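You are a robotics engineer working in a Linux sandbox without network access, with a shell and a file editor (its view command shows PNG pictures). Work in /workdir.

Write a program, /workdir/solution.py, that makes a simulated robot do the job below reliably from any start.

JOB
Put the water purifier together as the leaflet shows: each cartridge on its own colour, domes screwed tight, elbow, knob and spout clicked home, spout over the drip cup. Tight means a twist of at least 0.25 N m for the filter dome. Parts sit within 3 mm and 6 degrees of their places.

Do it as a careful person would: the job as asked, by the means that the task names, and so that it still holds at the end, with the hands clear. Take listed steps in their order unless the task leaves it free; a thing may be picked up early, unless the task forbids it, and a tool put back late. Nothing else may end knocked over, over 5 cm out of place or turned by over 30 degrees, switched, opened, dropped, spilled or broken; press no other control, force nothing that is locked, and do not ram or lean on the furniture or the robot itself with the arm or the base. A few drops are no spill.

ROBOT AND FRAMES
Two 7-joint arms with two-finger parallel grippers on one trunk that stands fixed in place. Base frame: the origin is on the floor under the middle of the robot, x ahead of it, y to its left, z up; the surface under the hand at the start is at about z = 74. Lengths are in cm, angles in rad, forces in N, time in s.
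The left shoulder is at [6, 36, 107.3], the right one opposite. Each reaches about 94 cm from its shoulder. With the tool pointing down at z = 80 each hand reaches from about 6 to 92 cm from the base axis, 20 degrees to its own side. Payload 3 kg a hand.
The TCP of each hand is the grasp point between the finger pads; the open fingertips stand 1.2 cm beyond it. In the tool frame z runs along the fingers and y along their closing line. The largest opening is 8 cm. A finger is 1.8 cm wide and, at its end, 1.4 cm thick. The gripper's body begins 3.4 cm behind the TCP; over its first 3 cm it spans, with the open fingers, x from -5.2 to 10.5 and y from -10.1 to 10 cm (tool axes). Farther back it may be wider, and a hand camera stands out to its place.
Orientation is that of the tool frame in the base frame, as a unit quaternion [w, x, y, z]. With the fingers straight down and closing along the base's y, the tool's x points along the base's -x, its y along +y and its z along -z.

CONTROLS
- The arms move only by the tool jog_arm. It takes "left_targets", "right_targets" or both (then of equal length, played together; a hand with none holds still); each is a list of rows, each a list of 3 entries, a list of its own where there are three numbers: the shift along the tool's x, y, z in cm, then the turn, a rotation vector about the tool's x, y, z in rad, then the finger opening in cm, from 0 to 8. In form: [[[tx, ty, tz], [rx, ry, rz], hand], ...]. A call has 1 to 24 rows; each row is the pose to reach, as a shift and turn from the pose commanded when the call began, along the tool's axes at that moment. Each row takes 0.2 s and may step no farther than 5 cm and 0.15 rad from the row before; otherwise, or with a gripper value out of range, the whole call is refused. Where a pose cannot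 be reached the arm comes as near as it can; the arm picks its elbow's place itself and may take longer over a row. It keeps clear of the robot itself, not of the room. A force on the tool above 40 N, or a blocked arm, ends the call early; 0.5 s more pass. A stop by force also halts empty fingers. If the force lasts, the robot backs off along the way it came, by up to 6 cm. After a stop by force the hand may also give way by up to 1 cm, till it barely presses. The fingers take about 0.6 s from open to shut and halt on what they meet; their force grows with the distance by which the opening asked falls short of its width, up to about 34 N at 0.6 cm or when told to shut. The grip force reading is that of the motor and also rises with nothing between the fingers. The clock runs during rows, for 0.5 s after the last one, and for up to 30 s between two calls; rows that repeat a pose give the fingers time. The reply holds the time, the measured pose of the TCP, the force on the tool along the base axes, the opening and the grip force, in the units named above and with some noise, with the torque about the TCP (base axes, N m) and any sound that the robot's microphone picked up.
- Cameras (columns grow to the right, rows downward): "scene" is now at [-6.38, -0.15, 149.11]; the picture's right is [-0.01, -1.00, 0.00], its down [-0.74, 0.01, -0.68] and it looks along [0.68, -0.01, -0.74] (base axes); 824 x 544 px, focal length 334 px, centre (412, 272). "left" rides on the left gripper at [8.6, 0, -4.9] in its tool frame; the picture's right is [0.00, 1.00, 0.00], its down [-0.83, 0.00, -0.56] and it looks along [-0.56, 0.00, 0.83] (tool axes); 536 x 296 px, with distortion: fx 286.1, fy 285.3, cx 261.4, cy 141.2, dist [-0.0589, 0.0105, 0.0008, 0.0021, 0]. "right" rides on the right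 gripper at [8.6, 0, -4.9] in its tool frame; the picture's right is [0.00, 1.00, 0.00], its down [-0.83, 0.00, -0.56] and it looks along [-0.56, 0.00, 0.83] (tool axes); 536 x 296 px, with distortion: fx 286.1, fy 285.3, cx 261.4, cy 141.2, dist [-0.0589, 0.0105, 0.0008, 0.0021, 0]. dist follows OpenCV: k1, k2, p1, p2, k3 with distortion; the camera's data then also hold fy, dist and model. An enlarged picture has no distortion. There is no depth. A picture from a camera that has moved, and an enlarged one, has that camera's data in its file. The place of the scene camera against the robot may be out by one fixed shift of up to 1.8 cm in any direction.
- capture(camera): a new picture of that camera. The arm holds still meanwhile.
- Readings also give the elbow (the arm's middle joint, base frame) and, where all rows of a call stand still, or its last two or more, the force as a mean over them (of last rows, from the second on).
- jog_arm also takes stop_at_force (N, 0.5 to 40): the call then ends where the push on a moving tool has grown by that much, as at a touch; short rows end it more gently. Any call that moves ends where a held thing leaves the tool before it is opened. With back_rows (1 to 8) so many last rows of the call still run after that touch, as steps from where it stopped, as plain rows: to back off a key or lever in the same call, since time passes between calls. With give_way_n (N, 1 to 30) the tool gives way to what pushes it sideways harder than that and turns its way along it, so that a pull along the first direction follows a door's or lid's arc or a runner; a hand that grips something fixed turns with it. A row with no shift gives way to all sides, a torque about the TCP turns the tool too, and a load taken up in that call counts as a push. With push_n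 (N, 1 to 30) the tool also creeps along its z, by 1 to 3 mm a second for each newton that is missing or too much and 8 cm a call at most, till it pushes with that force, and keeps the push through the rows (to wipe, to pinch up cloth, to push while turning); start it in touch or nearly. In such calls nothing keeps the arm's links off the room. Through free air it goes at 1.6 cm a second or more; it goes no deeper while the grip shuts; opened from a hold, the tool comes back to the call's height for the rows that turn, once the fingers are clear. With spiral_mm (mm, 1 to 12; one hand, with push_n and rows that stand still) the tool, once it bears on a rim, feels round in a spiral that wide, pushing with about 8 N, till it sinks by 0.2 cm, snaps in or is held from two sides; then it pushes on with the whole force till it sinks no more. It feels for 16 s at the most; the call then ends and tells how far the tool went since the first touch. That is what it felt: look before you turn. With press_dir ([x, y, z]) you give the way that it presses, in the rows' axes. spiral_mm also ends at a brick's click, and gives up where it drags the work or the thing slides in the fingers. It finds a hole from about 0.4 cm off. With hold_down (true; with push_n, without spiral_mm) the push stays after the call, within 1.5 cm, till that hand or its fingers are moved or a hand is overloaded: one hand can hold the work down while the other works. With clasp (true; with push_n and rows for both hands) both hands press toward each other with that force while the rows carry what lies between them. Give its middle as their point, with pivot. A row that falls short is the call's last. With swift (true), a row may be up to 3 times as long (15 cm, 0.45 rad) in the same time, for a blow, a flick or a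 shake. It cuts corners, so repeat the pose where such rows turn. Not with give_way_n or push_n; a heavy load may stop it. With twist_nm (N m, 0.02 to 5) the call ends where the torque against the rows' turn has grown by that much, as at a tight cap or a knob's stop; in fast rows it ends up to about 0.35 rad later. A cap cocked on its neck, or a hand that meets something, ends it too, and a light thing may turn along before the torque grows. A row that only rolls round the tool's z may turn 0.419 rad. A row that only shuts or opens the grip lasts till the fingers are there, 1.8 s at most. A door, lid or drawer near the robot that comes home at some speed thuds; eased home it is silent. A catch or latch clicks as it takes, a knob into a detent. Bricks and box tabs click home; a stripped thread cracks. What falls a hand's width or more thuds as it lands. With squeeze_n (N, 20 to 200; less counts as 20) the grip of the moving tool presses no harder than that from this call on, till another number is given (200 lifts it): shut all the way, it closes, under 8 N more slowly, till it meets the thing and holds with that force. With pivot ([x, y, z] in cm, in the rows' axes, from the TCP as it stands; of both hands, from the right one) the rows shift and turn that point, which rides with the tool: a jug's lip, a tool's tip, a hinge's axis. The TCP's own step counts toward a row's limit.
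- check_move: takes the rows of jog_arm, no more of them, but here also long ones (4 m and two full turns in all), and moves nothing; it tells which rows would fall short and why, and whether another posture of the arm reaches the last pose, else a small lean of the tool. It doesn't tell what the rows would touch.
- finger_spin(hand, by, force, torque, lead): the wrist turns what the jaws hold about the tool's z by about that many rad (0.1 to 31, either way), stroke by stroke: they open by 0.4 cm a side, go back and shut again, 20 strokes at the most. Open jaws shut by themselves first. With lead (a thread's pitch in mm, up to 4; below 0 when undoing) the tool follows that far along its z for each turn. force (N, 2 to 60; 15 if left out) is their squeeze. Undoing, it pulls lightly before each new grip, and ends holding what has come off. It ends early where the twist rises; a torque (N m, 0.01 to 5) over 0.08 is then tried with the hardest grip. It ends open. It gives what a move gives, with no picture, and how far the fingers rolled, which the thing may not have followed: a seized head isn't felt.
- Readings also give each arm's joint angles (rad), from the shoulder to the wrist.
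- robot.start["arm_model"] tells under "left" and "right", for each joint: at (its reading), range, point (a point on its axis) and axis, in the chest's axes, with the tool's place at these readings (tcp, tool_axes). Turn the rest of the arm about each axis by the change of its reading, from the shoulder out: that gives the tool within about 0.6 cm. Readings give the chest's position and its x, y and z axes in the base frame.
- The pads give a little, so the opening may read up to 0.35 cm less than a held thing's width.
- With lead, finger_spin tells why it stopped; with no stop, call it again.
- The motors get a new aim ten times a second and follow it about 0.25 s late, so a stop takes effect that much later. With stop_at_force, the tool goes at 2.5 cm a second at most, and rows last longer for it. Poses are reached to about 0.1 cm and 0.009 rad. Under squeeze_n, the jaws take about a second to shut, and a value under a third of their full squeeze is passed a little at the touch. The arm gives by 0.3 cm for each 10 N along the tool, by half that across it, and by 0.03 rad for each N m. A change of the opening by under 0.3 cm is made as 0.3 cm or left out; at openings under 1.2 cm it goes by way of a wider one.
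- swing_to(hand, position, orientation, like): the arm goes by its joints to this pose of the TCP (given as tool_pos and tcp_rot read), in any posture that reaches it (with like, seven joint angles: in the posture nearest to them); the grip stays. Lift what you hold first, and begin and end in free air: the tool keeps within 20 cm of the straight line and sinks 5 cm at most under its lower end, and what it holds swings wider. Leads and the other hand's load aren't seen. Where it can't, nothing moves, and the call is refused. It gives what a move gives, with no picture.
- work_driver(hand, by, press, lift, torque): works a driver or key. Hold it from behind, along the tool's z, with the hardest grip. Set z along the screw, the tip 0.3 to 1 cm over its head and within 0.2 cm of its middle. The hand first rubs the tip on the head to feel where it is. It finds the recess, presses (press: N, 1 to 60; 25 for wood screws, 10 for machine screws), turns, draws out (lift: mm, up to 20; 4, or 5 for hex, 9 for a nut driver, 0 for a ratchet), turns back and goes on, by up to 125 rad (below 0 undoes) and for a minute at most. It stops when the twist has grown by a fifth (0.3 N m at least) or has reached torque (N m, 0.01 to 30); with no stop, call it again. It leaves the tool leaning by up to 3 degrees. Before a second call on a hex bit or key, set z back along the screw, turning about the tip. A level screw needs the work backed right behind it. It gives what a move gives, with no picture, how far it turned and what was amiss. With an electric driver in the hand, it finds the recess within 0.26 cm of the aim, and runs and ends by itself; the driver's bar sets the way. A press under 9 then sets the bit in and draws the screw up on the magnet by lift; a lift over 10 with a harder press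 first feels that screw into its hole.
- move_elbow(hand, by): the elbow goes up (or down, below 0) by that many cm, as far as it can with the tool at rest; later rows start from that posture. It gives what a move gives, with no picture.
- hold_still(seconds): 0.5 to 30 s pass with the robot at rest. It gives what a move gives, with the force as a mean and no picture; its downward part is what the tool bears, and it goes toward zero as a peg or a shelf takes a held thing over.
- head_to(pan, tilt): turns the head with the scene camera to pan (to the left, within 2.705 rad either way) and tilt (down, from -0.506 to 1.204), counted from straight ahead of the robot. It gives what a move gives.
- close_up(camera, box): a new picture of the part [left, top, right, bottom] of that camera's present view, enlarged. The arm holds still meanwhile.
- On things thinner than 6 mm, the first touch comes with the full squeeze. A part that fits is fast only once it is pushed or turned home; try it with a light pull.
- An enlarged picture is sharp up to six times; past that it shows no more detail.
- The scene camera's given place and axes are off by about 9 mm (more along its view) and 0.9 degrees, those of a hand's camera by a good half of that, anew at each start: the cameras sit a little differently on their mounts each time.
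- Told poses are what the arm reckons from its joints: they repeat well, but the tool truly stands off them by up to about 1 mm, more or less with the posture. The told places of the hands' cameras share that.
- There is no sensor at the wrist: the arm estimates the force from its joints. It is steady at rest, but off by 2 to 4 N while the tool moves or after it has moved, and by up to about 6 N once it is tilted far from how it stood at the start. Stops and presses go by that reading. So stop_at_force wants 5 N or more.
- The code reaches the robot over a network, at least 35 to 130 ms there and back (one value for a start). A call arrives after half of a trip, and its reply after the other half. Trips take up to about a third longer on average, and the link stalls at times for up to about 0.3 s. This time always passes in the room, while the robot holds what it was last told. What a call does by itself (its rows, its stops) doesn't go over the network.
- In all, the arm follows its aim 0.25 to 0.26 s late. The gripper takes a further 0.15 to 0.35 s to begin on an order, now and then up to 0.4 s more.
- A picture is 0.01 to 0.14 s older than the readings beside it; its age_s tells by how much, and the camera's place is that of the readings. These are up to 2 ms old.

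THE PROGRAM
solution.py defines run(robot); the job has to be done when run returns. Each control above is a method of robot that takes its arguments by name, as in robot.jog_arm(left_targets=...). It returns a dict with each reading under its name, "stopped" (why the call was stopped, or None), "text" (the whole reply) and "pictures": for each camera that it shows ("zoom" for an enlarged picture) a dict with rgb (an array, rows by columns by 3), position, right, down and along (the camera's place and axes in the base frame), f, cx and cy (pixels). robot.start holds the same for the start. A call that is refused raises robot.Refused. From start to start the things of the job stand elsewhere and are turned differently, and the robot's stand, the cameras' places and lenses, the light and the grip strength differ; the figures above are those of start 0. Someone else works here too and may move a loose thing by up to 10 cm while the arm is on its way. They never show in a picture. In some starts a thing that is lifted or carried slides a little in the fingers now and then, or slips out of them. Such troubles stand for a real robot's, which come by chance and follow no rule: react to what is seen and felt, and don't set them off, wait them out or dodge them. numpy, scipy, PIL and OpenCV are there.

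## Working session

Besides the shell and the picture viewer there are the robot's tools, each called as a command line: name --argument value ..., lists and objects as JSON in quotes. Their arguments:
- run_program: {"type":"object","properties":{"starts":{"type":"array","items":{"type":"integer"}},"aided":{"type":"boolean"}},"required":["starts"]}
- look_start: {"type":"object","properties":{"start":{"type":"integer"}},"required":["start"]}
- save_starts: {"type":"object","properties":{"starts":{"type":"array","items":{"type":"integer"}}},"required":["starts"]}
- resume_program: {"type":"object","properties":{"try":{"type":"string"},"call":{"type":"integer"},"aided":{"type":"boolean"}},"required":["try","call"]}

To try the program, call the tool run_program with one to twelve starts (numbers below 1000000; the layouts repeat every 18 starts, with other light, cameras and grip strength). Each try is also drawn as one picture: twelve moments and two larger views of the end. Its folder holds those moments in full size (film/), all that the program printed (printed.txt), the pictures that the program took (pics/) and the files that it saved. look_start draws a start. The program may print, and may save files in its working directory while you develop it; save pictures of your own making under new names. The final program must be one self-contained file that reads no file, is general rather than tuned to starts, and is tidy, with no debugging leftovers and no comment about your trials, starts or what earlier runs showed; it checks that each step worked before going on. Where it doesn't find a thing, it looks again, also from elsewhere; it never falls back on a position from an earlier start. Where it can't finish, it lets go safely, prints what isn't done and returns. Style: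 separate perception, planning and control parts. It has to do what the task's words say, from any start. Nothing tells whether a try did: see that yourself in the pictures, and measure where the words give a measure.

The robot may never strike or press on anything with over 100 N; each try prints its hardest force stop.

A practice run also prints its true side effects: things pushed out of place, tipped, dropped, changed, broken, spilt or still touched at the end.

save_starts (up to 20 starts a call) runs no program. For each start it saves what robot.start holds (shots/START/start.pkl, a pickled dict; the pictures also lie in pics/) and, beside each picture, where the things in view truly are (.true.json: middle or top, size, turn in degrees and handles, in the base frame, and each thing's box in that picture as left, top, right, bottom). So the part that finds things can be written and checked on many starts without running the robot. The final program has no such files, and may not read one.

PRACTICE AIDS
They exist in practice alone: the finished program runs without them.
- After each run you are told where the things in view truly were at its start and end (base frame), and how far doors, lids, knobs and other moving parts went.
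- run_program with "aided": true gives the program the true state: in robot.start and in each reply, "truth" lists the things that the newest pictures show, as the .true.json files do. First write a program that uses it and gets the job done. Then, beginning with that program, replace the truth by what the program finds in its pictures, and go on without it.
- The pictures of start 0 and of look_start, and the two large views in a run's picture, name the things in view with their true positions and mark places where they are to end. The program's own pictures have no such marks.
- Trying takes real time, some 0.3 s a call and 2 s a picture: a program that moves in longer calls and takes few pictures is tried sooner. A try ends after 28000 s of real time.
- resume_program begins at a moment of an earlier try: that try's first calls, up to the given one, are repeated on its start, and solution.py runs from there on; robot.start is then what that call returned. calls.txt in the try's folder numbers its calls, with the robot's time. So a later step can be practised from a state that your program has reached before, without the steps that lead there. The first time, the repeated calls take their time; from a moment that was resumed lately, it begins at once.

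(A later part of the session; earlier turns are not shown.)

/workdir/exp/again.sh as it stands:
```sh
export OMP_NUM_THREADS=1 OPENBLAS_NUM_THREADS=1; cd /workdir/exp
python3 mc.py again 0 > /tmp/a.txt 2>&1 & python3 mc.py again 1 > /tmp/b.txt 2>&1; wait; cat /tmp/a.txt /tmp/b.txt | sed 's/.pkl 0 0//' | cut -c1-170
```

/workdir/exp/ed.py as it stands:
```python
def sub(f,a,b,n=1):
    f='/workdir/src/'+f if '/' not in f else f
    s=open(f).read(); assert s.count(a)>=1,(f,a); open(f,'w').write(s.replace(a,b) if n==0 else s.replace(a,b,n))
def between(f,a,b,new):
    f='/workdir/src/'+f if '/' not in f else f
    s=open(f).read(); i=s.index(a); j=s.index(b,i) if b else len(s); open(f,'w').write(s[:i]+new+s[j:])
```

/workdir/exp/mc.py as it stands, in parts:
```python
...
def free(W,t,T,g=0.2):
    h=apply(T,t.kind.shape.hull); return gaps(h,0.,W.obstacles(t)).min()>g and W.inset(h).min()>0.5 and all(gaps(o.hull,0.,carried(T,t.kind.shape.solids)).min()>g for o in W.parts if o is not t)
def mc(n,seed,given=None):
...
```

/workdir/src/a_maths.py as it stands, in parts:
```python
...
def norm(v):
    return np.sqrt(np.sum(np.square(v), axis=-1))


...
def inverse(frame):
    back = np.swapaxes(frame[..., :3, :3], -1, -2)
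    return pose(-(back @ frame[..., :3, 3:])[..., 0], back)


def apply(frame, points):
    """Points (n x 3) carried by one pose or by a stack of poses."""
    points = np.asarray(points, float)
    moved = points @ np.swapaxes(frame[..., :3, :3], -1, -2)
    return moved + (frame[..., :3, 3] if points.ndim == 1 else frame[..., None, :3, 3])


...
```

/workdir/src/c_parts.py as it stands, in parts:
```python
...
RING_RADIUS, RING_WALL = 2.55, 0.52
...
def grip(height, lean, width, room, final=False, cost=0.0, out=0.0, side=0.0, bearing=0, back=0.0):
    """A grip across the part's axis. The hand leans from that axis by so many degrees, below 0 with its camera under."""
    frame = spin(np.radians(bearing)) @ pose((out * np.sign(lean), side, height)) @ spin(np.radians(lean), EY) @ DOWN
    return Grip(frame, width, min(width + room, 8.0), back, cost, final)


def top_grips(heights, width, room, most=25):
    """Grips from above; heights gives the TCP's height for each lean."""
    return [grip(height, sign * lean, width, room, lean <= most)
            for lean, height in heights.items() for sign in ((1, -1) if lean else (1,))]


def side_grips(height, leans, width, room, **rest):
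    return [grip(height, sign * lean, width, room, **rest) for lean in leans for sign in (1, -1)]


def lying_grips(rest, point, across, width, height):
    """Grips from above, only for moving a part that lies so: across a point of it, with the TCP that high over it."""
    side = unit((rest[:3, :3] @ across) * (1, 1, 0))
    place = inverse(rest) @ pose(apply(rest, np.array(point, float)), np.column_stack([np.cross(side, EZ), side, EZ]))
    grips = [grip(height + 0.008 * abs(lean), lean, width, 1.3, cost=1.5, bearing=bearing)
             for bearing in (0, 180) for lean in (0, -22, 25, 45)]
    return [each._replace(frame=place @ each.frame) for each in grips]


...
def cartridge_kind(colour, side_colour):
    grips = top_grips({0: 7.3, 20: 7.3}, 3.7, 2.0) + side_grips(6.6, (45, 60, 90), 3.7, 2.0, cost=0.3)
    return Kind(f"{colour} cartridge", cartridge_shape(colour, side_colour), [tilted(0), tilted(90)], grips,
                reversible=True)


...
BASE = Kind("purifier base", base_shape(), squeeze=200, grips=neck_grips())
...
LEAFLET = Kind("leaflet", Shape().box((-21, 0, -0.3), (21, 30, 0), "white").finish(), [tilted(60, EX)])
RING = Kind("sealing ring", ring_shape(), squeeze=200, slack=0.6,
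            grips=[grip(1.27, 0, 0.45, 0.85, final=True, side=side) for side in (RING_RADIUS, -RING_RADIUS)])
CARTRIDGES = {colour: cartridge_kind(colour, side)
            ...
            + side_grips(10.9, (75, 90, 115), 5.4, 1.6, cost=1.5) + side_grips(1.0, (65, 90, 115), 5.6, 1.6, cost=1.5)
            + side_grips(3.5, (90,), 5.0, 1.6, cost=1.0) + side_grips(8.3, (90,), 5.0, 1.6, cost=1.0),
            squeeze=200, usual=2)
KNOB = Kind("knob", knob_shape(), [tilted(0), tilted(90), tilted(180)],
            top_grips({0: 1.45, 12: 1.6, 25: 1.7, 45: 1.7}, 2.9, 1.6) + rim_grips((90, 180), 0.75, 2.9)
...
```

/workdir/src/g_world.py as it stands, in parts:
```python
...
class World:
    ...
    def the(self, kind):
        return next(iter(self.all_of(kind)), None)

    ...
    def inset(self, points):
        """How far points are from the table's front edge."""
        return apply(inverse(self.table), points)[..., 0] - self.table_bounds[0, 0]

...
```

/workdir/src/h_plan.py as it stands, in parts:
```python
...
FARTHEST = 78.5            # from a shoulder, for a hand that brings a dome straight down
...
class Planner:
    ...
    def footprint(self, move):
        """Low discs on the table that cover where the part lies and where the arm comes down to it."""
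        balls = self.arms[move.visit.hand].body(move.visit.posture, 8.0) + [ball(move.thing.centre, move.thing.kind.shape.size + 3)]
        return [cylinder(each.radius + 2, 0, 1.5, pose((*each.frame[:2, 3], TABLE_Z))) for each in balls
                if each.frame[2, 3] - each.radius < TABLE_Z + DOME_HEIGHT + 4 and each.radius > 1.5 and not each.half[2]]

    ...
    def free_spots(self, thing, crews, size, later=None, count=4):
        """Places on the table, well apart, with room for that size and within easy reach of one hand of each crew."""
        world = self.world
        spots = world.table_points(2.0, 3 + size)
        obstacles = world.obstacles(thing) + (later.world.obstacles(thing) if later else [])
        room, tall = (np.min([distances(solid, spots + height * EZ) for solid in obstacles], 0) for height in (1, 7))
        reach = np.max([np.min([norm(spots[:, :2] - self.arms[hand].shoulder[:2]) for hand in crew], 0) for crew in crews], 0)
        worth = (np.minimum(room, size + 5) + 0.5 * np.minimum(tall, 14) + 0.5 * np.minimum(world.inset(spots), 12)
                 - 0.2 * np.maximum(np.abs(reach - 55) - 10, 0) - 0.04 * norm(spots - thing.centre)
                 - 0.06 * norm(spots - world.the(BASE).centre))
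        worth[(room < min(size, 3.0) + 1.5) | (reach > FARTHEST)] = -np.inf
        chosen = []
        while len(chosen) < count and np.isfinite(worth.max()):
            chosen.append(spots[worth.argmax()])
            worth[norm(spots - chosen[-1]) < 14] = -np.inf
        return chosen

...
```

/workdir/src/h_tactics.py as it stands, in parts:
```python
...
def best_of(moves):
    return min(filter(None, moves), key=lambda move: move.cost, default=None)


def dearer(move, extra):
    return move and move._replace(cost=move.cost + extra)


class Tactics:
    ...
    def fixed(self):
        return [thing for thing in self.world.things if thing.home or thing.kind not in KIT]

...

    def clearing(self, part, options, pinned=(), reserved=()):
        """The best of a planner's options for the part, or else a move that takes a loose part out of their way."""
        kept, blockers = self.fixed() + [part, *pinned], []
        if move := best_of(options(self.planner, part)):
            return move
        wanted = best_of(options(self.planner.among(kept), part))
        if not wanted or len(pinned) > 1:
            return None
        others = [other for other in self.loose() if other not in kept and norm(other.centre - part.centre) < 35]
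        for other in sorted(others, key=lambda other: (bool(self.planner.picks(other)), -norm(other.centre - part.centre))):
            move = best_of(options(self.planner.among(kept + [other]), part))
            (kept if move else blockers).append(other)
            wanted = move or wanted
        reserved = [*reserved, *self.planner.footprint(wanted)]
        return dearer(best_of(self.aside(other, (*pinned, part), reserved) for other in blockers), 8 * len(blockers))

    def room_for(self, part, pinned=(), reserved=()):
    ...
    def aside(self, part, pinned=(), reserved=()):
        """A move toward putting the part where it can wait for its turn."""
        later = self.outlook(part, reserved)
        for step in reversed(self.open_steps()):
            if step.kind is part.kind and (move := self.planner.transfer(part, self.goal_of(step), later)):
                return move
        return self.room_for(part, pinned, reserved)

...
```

View /workdir/pics/s.png

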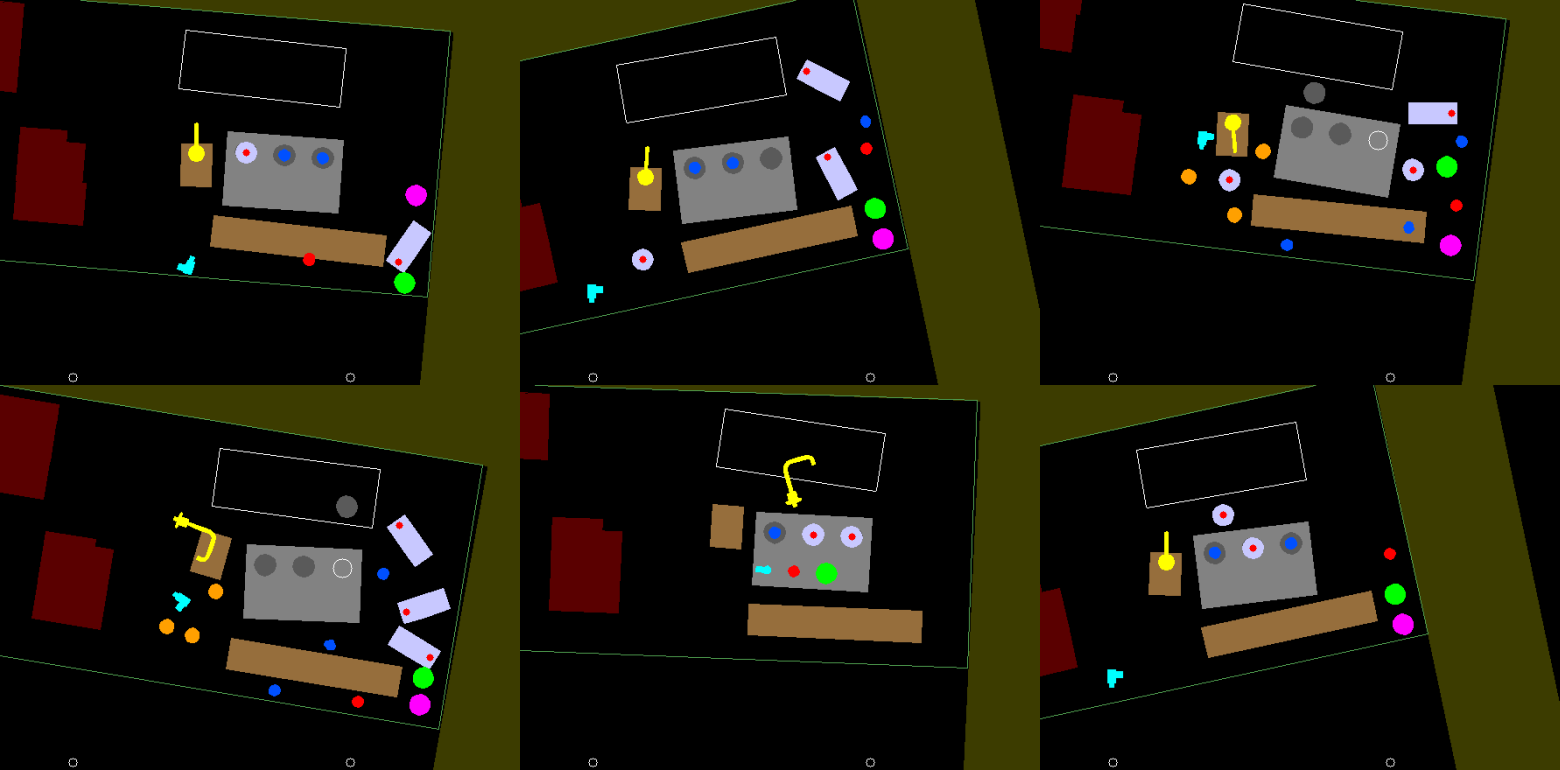

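```bash
cd /workdir/exp; export OMP_NUM_THREADS=1 OPENBLAS_NUM_THREADS=1; python3 - <<'E'
from ed import *
sub('c_parts.py','''            + side_grips(3.5, (90,), 5.0, 1.6, cost=1.0) + side_grips(8.3, (90,), 5.0, 1.6, cost=1.0),
''','''            + side_grips(3.5, (90,), 5.0, 1.6, cost=1.0) + side_grips(8.3, (90,), 5.0, 1.6, cost=1.0)
            + shallow_grips({0.9: 5.6, 3.0: 5.0, 8.7: 5.0, 11.2: 5.4}),
''')
sub('c_parts.py','''def lying_grips(''','''def shallow_grips(widths):
    """Grips with the very fingertips on a lying cylinder, for a hand that has to tip away from a wall."""
    return [each for height, width in widths.items()
            for each in side_grips(height, (70, 90, 110), width, 1.1, out=0.75, back=3.0, cost=2.5)]


def lying_grips(''')
sub('c_parts.py','''side_grips(6.6, (45, 60, 90), 3.7, 2.0, cost=0.3)
''','''side_grips(6.6, (45, 60, 90), 3.7, 2.0, cost=0.3)
    grips += shallow_grips({7.4: 3.7})
''')
sub('c_parts.py','''    return [grip(height, sign * lean, width, room, lean <= most)
''','''    return [grip(height, sign * lean, width, room, lean <= most, back=1.5 * (lean > 15))
''')
sub('c_parts.py','''            grips=[grip(1.27, 0, 0.45, 0.85, final=True, side=side) for side in (RING_RADIUS, -RING_RADIUS)])''',
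'''            grips=[grip(1.5 if lean else 1.27, lean, 0.45, 0.85, not lean, 3.0 * bool(lean), -0.2, side)
                   for side in (RING_RADIUS, -RING_RADIUS) for lean in (0, -22, 22)])''')
sub('h_tactics.py','''    def clearing(self, part, options, pinned=(), reserved=()):''','''    def clearing(self, part, options, pinned=(), reserved=(), stuck=()):''')
sub('h_tactics.py','''self.fixed() + [part, *pinned], []''','''self.fixed() + [part, *pinned, *stuck], []''')
sub('h_tactics.py','''        reserved = [*reserved, *self.planner.footprint(wanted)]
        return dearer(best_of(self.aside(other, (*pinned, part), reserved) for other in blockers), 8 * len(blockers))
''','''        move = best_of(self.aside(other, (*pinned, part), [*reserved, *self.planner.footprint(wanted)]) for other in blockers)
        if blockers and not move:
            return self.clearing(part, options, pinned, reserved, (*stuck, *blockers))
        return dearer(move, 8 * len(blockers))
''')
sub('h_plan.py','''(reach > FARTHEST)] = -np.inf''','''(reach > FARTHEST + 8)] = -np.inf''')
sub('h_plan.py','''                 - 0.06 * norm(spots - world.the(BASE).centre))''','''                 - 0.06 * norm(spots - world.the(BASE).centre) - 6 * (reach > FARTHEST))''')
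sub('/workdir/exp/mc.py',"W.inset(h).min()>0.5 and","W.inset(h).min()>0.5 and not (abs((l:=apply(inverse(W.the(LEAFLET).pose),h))[:,0]).min()<22 and l[:,2].min()<0) and")
E
rm ../runs/mc/14_1_2.pkl ../runs/mc/17_5_16.pkl; bash again.sh | grep -E "FAIL|LOOP|^(2_|9_4|11_5|8_1)|Error"
```

```text
11_5_2 2s max2 2m  ring:r21Tr0
2_2_12 5s max5 2m knob:r30Tr12
2_5_11 7s max5 3m  dome:r30Tr30Tr0
8_1_2 3s max2 2m  ring:l21Tl0
9_1_11 1s max1 0m  dome:FAIL#11(picks 0 ends 23 at [78.  7. 80.] tilt 180)
2_2_11 7s max6 3m  dome:r30Tr30Tr0
2_3_8 12s max6 3m opper:r29Tr30Tr22
2_6_11 7s max6 3m  dome:r30Tr30Tr0
9_4_8 14s max13 3m opper:[ dome]r30TDRAG22/6r2
```

```bash
cd /workdir; head -30 runs/035_start76/log.txt | cut -c1-150 | grep -vE "swing|jog_a"; L=$(grep -n "SETBACK" runs/035_start83/log.txt | head -1 | cut -d: -f1); sed -n "$((L-19)),$((L+48))p" runs/035_start83/log.txt | grep -vE "swing|glance|jog_a r [0-9]+  \[" | cut -c1-175
```

```text
   2 fixture #0 purifier base 0.21 sh1.00 sn0.72 e4014399 [62.43, -31.11, 77.11] tilt 0 
  17     head_ r  {'pan': -0.5589999999999999, 'tilt': 0.826} [36.51, -35.99, 158.2] F [1.0, -2.7, -1.9] w 8.0 
  18 fixture #0 purifier base 0.34 sh1.00 sn0.76 e6145399 [61.81, -30.61, 77.1] tilt 0 
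  19 fixture #0 leaflet 0.38 sh1.00 sn0.67 e4862299 [88.49, -23.91, 87.06] tilt 60 
  23 fixture #0 purifier base 0.35 sh1.00 sn0.75 e5145399 [61.82, -30.6, 77.1] tilt 0 
  23 fixture #0 leaflet 0.39 sh1.00 sn0.67 e4861299 [88.45, -23.91, 87.09] tilt 60 
  38 calibrate #2 purifier base 0.41 sh0.97 sn0.70 e3345599 [62.85, -27.16, 77.22] tilt 0 
  45 calibrate #6 purifier base 0.55 sh0.96 sn0.73 e7576799 [62.58, -27.69, 77.16] tilt 0 
  55 calibrate #10 purifier base 0.62 sh0.93 sn0.78 e9989879 [62.62, -27.27, 77.15] tilt 0 
  60 calibrate #14 purifier base 0.51 sh1.00 sn0.76 e6568589 [62.69, -27.32, 77.12] tilt 0 
  62 calibrated #17 purifier base 0.48 sh0.34 sn0.89 e7777799 [62.67, -27.24, 77.12] tilt 0 
  62 mount [ 0.102 -0.594  0.031 -0.012 -0.003 -0.014] rms [0.021, 0.014, 0.024, 0.018, 0.011, 0.01, 0.014, 0.013, 0.012, 0.015, 0.01, 0.017]
  81 calibrate #18 purifier base 0.36 sh0.99 sn0.75 e4353599 [63.26, -27.36, 77.16] tilt 0 
  86 calibrate #22 purifier base 0.62 sh0.93 sn0.74 e8868789 [62.69, -27.22, 77.11] tilt 0 
2898 in hand #304 drip grid 0.50 sh0.75 sn0.83 e8666697 [0.34, -0.04, 1.28] tilt 169 moved [0.06, -0.04, -0.02, -0.13, -0.51, 0.03]
2907 in hand #307 drip grid 0.62 sh0.74 sn0.80 e8988897 [0.33, -0.05, 1.25] tilt 168 moved [-0.01, -0.01, -0.03, 0.08, 0.12, -0.04]
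2908 seat #308 drip cup 0.51 sh0.78 sn0.88 e8898794 [66.92, -25.48, 77.7] tilt 0 moved [-0.13, 0.04, -0.0, -0.0, -0.0, 0.0]
2915     jog_a r 9 {'stop_at_force': 8.0} [67.03, -25.47, 80.36] F [1.1, -1.4, -0.8] w 1.05 
2915 left -0.00 [ 0.04 -0.04]
2915 home True left -0.00
2938 seat #311 purifier base 0.25 sh0.19 sn0.70 e7699079 [73.0, -22.46, 77.1] tilt 0 moved [0.05, 0.02, 0.0, 0.0, 0.0, -0.03]
2939 check #311 drip grid 0.71 sh1.00 sn0.87 e9989897 [66.94, -25.81, 79.01] tilt 0 moved [-0.03, -0.35, -0.07, -0.01, 0.31, -1.32]
2939 SETBACK the drip grid is not home
2962 inspect #314 drip grid 0.70 sh1.00 sn0.89 e8989897 [66.96, -25.76, 78.94] tilt 1 
2970 seat #317 purifier base 0.27 sh0.19 sn0.73 e8980099 [72.97, -22.47, 77.1] tilt 0 moved [-0.03, -0.01, -0.0, -0.0, -0.0, -0.0]
2970 check #317 drip grid 0.70 sh1.00 sn0.66 e9888897 [66.94, -25.73, 79.1] tilt 0 moved [-0.13, -0.22, 0.03, -0.21, 0.09, -0.56]
2983     jog_a l 20  [72.81, 9.01, 95.98] F [-1.0, 0.6, 0.3] w 5.25 
2987     jog_a l 9  [76.27, -5.54, 94.88] F [-0.1, 3.3, -2.1] w 5.25 
2989 inspect #319 spout 0.71 sh1.00 sn0.86 e9899888 [83.03, 4.52, 81.09] tilt 0 
2992 PLAN spout | spout 7.7 left grip 9 lean 45 carry ([54.3, -31.4, 75.8], 'board') clock 1338.7
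2999     jog_a l 17  [80.21, 7.74, 97.73] F [2.3, -0.8, 0.2] w 5.25 
3003     jog_a l 9  [80.25, 7.85, 86.58] F [1.1, -0.9, 4.2] w 3.07 
3008     jog_a l 18 {'stop_at_force': 8.0} [80.08, 4.97, 80.79] F [2.2, 0.8, 1.8] w 3.07 
3010     jog_a l 2 {'squeeze_n': 200} [80.07, 4.97, 80.78] F [2.1, 1.0, 1.8] w 0.97 
3011     jog_a l 3  [80.07, 5.01, 82.27] F [1.3, -0.1, -0.8] w 0.97 
3014     jog_a l 7  [80.12, 5.01, 99.0] F [2.7, -0.9, -0.3] w 0.97 
3015 in hand #323 spout 0.44 sh0.54 sn0.90 e8880997 [-0.37, 2.94, -0.05] tilt 135 moved [0.04, 0.01, -0.07, -0.19, 0.15, 0.47]
3022     jog_a l 12  [54.26, -31.2, 99.13] F [1.7, 1.7, -0.8] w 0.97 
3029     jog_a l 13  [54.15, -31.34, 83.22] F [0.9, 1.5, -1.0] w 0.97 
3030 in hand #326 spout 0.45 sh0.54 sn0.88 e8980997 [-0.34, 2.91, -0.03] tilt 135 moved [0.03, -0.03, 0.02, 0.04, -0.03, -0.03]
```

```bash
cd /workdir && ls && wc -l src/*.py && ls runs | tail -20
```

```text
build.py
exp
pics
runs
shots
solution.py
src
start0
survey.py
    97 src/a_maths.py
   215 src/b_shape.py
   275 src/c_parts.py
   177 src/d_view.py
   216 src/e_fit.py
   138 src/f_arm.py
   351 src/g_world.py
   473 src/h_plan.py
   132 src/h_tactics.py
   216 src/i_rig.py
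   286 src/j_sight.py
   260 src/k_skills.py
   134 src/l_job.py
    72 src/z_dev.py
  3042 total
028_start59
028_start60
028_start64
028_start68
029_start59
030_start59
031_start59
032_start59
033_start59
034_start54
034_start55
034_start62
034_start63
034_start70
035_start72
035_start76
035_start81
035_start83
035_start87
mc
```

```bash
cd /workdir && cat src/j_sight.py
```

```text
# ======================================================================================
# Perception: choosing where to look, and keeping the world up to date
# ======================================================================================

BASE_MARKS = np.array([frame[:3, 3] for frame in (*NECKS, ELBOW_SOCKET, SPOUT_SOCKET, KNOB_STEM, CUP_RIM)])
WORK_AREA = np.array([(x, y, z) for x in (-58, 45) for y in (-36, 32) for z in (0, 8)])      # round the base
ON_THE_TABLE = np.array([1, 1, 0.01, 3e-4, 3e-4, 0.1])       # how the base's pose may be off, for each cm of shift


class Sight:
    """Finds things with all three cameras."""

    def __init__(self, rig, world, planner):
        self.rig, self.world, self.planner = rig, world, planner

    # ---- Views ----

    def go_and_look(self, points, distance, hands=HANDS, earlier=(), then=None, thing=None, apart=0.6):
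        """Takes a hand to where it sees the points well; returns that hand."""
        choices = []
        for hand in sorted(hands, key=lambda hand: hand != self.rig.busy_hand):
            if not choices or choices[0][0] > 2.5:
                marks = points[spread_over(9, len(points))]
                cost, posture = self.planner.viewpoint(hand, marks, distance, earlier, then, thing, apart)
                choices.append((cost + 1.5 * (hand != self.rig.busy_hand), hand, posture))
        _, hand, posture = min(choices, key=lambda choice: choice[0])
        if posture is None:
            raise Setback("no place to look from")
        self.rig.travel(self.planner, hand, posture)
        return hand

    def focus(self, views, thing):
        """Lets everything but the thing hide what lies behind it in the views."""
        held = [solid for hand, load in self.rig.loads.items() if load
                for solid in carried(self.rig.tool(hand) @ load.frame, load.thing.kind.shape.solids)]
        return [view.cover(self.world.obstacles(thing, *self.planner.held_things()), held) for view in views]

    def close_views(self, thing, visit=None):
        """Views of a part from two sides, taken on the way to a visit if one is planned."""
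        hands, then, views = [visit.hand] if visit else HANDS, visit and visit.posture, []
        for _ in range(2):
            try:
                hands = [self.go_and_look(thing.hull, 14 + 1.5 * thing.kind.shape.size, hands, views, then, thing)]
            except Setback:
                if not views:
                    raise
                break
            views += self.focus([self.rig.hand_view(hands[0], thing.hull, 2.5)], thing)
        return views

    # ---- The base and the cameras ----

    def find_fixtures(self):
        """Finds the base, the leaflet and the table in a wide view."""
        world, view = self.world, self.rig.scene_view()
        if view.table_tone is None:
            view.learn_table_tone(flat_grid((40, -35), (85, 35), 1, TABLE_Z).reshape(-1, 3))
        world.things = [thing for thing in world.things if thing.kind is not LEAFLET]
        if not (world.the(BASE) or find_fixture(world, BASE, view)):
            raise Setback("the purifier's base is not in sight")
        find_fixture(world, LEAFLET, view)
        find_table(world, view)
        return view

    def measure_base(self, hand, doubt, calibrating=False):
        """Measures the base from several sides. While calibrating, that also tells how the hand's camera sits."""
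        world, camera = self.world, self.rig.cameras[hand] if calibrating else None
        base, views, close_ups, seen = world.the(BASE), [], [], []
        spread = ON_THE_TABLE * (3.0 if doubt else 0.04)
        for distance in (30, 22, 22, 24, 26, 28):
            view = self.rig.hand_view(self.go_and_look(apply(base.pose, BASE_MARKS), distance, [hand], views, apart=1.0))
            if view.table_tone is None:
                view.cover(claimed=world.solids()).learn_table_tone(world.table_points(0.7, 3))
            views += self.focus([view], base)
            match = best_fit(BASE.shape, self.guesses_round(base, max(doubt, 0.5)), [view], (0.3, 0.3, 0.3, 0.008, 0.008, 0.015), 3)
            log_match("calibrate", BASE, match, [view])  # DEV
            marks = apply(match.pose, BASE_MARKS)
            marks = marks[view.shows(marks)]
            if match.score < LIKELY or not len(marks):
                continue
            for mark in marks[np.argsort(view.project(marks)[0][:, 0])][np.unique([0, len(marks) // 2, len(marks) - 1])]:
                close_ups += self.focus([self.rig.hand_view(hand, mark[None], 4.5)], base)
                near = refine(BASE.shape, match.pose, close_ups[-1:], (0.1, 0.1, 0.1, 0.002, 0.002, 0.004), reaches=(0.12, 0.08))
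                seen.append(sightings(BASE.shape, near, close_ups[-1], 0.06))
            prior, doubt = pose((*base.pose[:2, 3], TABLE_Z), turn(turn_vector(base.pose[:3, :3])[2] * EZ)), 1.0
            world.move(base, adjust(BASE.shape, base.pose, seen, prior, spread, 1.0, camera))
            if len(close_ups) >= (11 if calibrating else 5):
                world.move(base, refine(BASE.shape, base.pose, close_ups, spread, prior, (0.12, 0.08, 0.06), camera))
                log_match("calibrated", BASE, judged(BASE.shape, base.pose, close_ups), close_ups)  # DEV
                if camera: say("mount", offset_of(camera.mount_error, np.eye(4), np.zeros(3)).round(3), "rms", [round(float(np.median(np.abs(misses(base.pose, s)))), 3) for s in seen])  # DEV
                world.doubt = 0.0
                return
        raise Setback(f"the {hand} camera does not show the base well")

    def hands_by_nearness(self, thing):
        return sorted(HANDS, key=lambda hand: norm(self.rig.arms[hand].shoulder - thing.centre))

    def guesses_round(self, thing, reach):
        """The thing's pose, shifted and turned on its support by up to about that much."""
        shifts = flat_grid((-reach, -reach), (reach, reach), 0.4).reshape(-1, 3)
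        turns = np.outer(np.linspace(-1, 1, 2 * int(reach) + 1) * 0.025 * int(reach), EZ)
        return nudged(thing.pose, np.array([(*shift, *twist) for shift in shifts for twist in turns]), thing.centre)

    def calibrate_scene(self, view):
        """Puts the scene camera right by the base, whose pose is known."""
        base = self.world.the(BASE)
        match = best_fit(BASE.shape, self.guesses_round(base, 6.0), [view], (0.4, 0.4, 0.5, 0.01, 0.01, 0.02), 2)
        adjust(BASE.shape, base.pose, [sightings(BASE.shape, match.pose, view, 0.1)], base.pose, np.zeros(6), 3, view.camera)
        refine(BASE.shape, base.pose, [view], np.zeros(6), camera=view.camera)
        log_match("scene", BASE, judged(BASE.shape, base.pose, [view]), [view])  # DEV

    def survey(self):
        """The first look round: fixtures, cameras and parts."""
        world = self.world
        world.things, world.doubt = [], FIRST_DOUBT
        try:
            self.find_fixtures()
        finally:
            self.rig.park(self.planner)
        world.things = []
        self.find_fixtures()
        mosaic = self.rig.mosaic(apply(world.the(BASE).pose, WORK_AREA))
        wide = self.rig.scene_view()
        for hand in self.hands_by_nearness(world.the(BASE)):
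            self.measure_base(hand, 1.5 * world.doubt, calibrating=True)
        self.calibrate_scene(mosaic)
        world.things = [world.the(BASE)]
        find_fixture(world, LEAFLET, wide)
        find_table(world, wide)
        for kind in (BOARD, BLOCK):
            find_fixture(world, kind, mosaic)
        self.read_paint(mosaic)
        find_parts(world, mosaic)
        fit_wall(world, mosaic)
        self.complete(mosaic)
        world.clutter = clutter_in(world, wide)

    def read_paint(self, view):
        """Reads which colour is painted round each neck."""
        base, tones = self.world.the(BASE), []
        circle = apply(spin(np.linspace(0, 2 * np.pi, 60)), np.array([np.mean(PAINT_RADII), 0, DECK - NECKS[0][2, 3]]))
        for neck in NECKS:
            values, seen = view.cover(base.solids).tones_at(apply(base.pose @ neck, circle))
            tones.append(np.median(values[seen] if seen.any() else values, 0))
        brightness, warmth, _ = np.transpose(tones)
        orange = int(warmth.argmax())
        black, white = sorted(set(range(3)) - {orange}, key=lambda index: brightness[index])
        self.world.paint = {black: "black", white: "white", orange: "orange"}

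    # ---- Parts ----

    def complete(self, view, fallen=False):
        """Checks the doubtful parts from close by, and looks from above for those that the view did not show."""
        world = self.world
        spots = world.table_points(3.0, 1.0)
        spots = spots[(np.abs(apply(inverse(world.the(BASE).pose), spots) - WORK_AREA.mean(0)) < np.ptp(WORK_AREA, axis=0))
                      .all(1) & (norm(spots - world.the(BASE).centre) < 62)]
        unseen = np.where(view.cover(world.obstacles()).shows(spots + EZ / 2), 0.1, 1.0)
        unseen *= np.where(np.min([distances(solid, spots + 0.2 * EZ) for solid in world.solids()], 0) > 0, 1, 0.1)
        unseen *= ramp(norm(spots - world.the(BASE).centre), 75, 35)
        for _ in range(16):
            for part in world.parts:
                if part.score < SURE and not self.inspect(part):
                    world.discard(part)
            find_parts(world, view, fallen)
            if any(part.score < SURE for part in world.parts):
                continue
            if not world.missing():
                return
            near = norm(spots[:, None] - spots) < 13
            patch = near[(near @ unseen).argmax()]
            try:
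                view = self.rig.hand_view(self.go_and_look(spots[patch], 32), spots[patch], 4)
            except Setback:
                unseen[patch] *= 0.1
                continue
            unseen[view.cover(world.obstacles()).shows(spots + EZ / 2)] *= 0.05
            unseen[patch] *= 0.2
            find_parts(world, view, fallen)

    def review(self):
        """Checks from afar where everything is, and finds again what has moved."""
        world = self.world
        self.rig.park(self.planner)
        mosaic = self.rig.mosaic(apply(world.the(BASE).pose, WORK_AREA))
        for kind in (BASE, BOARD, BLOCK):
            fixture = world.the(kind)
            if fixture is None or fixture.score < SURE or self.contradicts(mosaic, fixture):
                find_fixture(world, kind, mosaic)
                if kind is BASE:
                    self.measure_base(self.hands_by_nearness(fixture)[0], 1.0)
                    fixture.score = 1.0
        for part in world.parts:
            if self.contradicts(mosaic, part, 0.25 if part.home else 0.4):
                part.score = 0.0
            if part.home and part.score < SURE:
                self.check_seat(part)
        world.mirages = []
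        self.complete(mosaic, fallen=True)

    def inspect(self, thing, visit=None):
        """Measures a part's pose in two close views; tells whether it was there."""
        views = self.close_views(thing, visit)
        match = local_fit(self.world, thing, views)
        log_match("inspect", thing.kind, match, views)  # DEV
        if not borne_out(thing.kind, match, views):
            return False
        thing.pose, thing.score = match.pose, 1.0
        self.world.clutter = [box for box in self.world.clutter if distances(box, thing.centre) > 1.0]
        return True

    def refresh(self, thing, visit):
        """Measures a part on the way to a visit, and any other that seems to have moved."""
        thing.score = 0.0
        self.inspect(thing, visit)
        self.watch(self.rig.busy_hand)
        for part in self.world.parts:
            if part.score < SURE and (part is thing or not self.inspect(part)):
                raise Setback(f"the {part.kind.name} is not where it was")

    def watch(self, hand):
        """Takes a wide look, and comes to doubt the loose parts that it should show and does not."""
        view, held = self.rig.hand_view(hand), self.planner.held_things()
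        for part in self.world.parts:
            if not part.home and part not in held and norm(part.centre - view.eye) < 50:
                match = judged(part.kind.shape, part.pose, self.focus([view], part), 0.25)
                if match.share > 0.6 and match.score < .25: say('watch', DEVLOG['n'], part.kind.name, '%.2f' % match.score)  # DEV
                if match.share > 0.6 and match.score < 0.4 * LIKELY:
                    part.score = 0.0

    # ---- Checks ----

    def match_in(self, views, thing, spread=0.15):
        """How a thing's pose fits the views, once it has been put right a little."""
        shape, sway = thing.kind.shape, spread / thing.kind.shape.size
        match = judged(shape, refine(shape, thing.pose, self.focus(views, thing), np.repeat([spread, sway], 3)), views)
        log_match("glance", thing.kind, match, views, thing.pose)  # DEV
        return match

    def contradicts(self, view, thing, tolerance=0.4):
        """Whether the view shows the thing's place, and the thing is not there."""
        shape, match = thing.kind.shape, self.match_in([view], thing)
        absent = match.score < 0.7 * LIKELY and snugness(shape, match.pose, [view]) < 0.5
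        return match.share > 0.3 and (absent or norm(apply(match.pose, shape.centre) - thing.centre) > tolerance)

    def confirm(self, hand, thing):
        """Makes sure that a thing is still where it was measured."""
        if self.contradicts(self.rig.hand_view(hand, thing.hull), thing):
            thing.score = 0.0
            raise Setback(f"the {thing.kind.name} has moved")

    def check_seat(self, part):
        """Measures a fitted part against the base from two sides; if it is off its place, it counts as loose again."""
        base, shape, views = self.world.the(BASE), part.kind.shape, self.close_views(part)
        self.measure_seat(self.rig.busy_hand, base, np.array([*part.centre[:2], TABLE_Z + DECK]))
        match = seated_fit(shape, part.pose, self.focus(views, part))
        offset = misplacement(shape, match.pose, part.pose)
        log_match("check", part.kind, match, views, part.pose)  # DEV
        astray = norm(offset[:3]) > 0.35 or norm(offset[3:]) > np.radians(6)
        if match.share > 0.4 and (astray or snugness(shape, match.pose, views) < 0.4):
            part.home, part.pose, part.score = None, match.pose, 0.0
        else:
            part.score = 1.0

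    def measure_load(self, hand):
        """Measures how the part sits in the fingers."""
        load, tool = self.rig.loads[hand], self.rig.tool(hand)
        shape = load.thing.kind.shape
        view = self.rig.hand_view(hand, apply(tool @ load.frame, shape.hull))
        view.told = inverse(tool) @ view.told
        match = held_fit(shape, load.frame, view)
        log_match("in hand", load.thing.kind, match, [view], load.frame)  # DEV
        if snugness(shape, match.pose, [view]) > 0.4:
            self.rig.loads[hand] = load._replace(frame=match.pose)

    def measure_seat(self, hand, seat, around):
        """Measures a seat's pose round a point, as the hand sees it past its load."""
        shape, spread = seat.kind.shape, (0.1, 0.1, 0.002, 0, 0, 0.002)
        views = self.focus([self.rig.hand_view(hand, around + flat_grid((-3, -3), (3, 3), 3).reshape(-1, 3), 3)], seat)
        fits = [refine(shape, seat.pose, views, spread)]
        if snugness(shape, fits[0], views) < 0.7:
            fits += [refine(shape, pose(shift) @ seat.pose, views, spread) for shift in 0.35 * np.array([EX, EY, -EX, -EY])]
        frame = max(fits, key=lambda frame: snugness(shape, frame, views) + 0.08 * (frame is fits[0]))
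        log_match("seat", seat.kind, judged(shape, frame, views), views, seat.pose)  # DEV
        if snugness(shape, frame, views) > 0.6:
            self.world.move(seat, frame)
```

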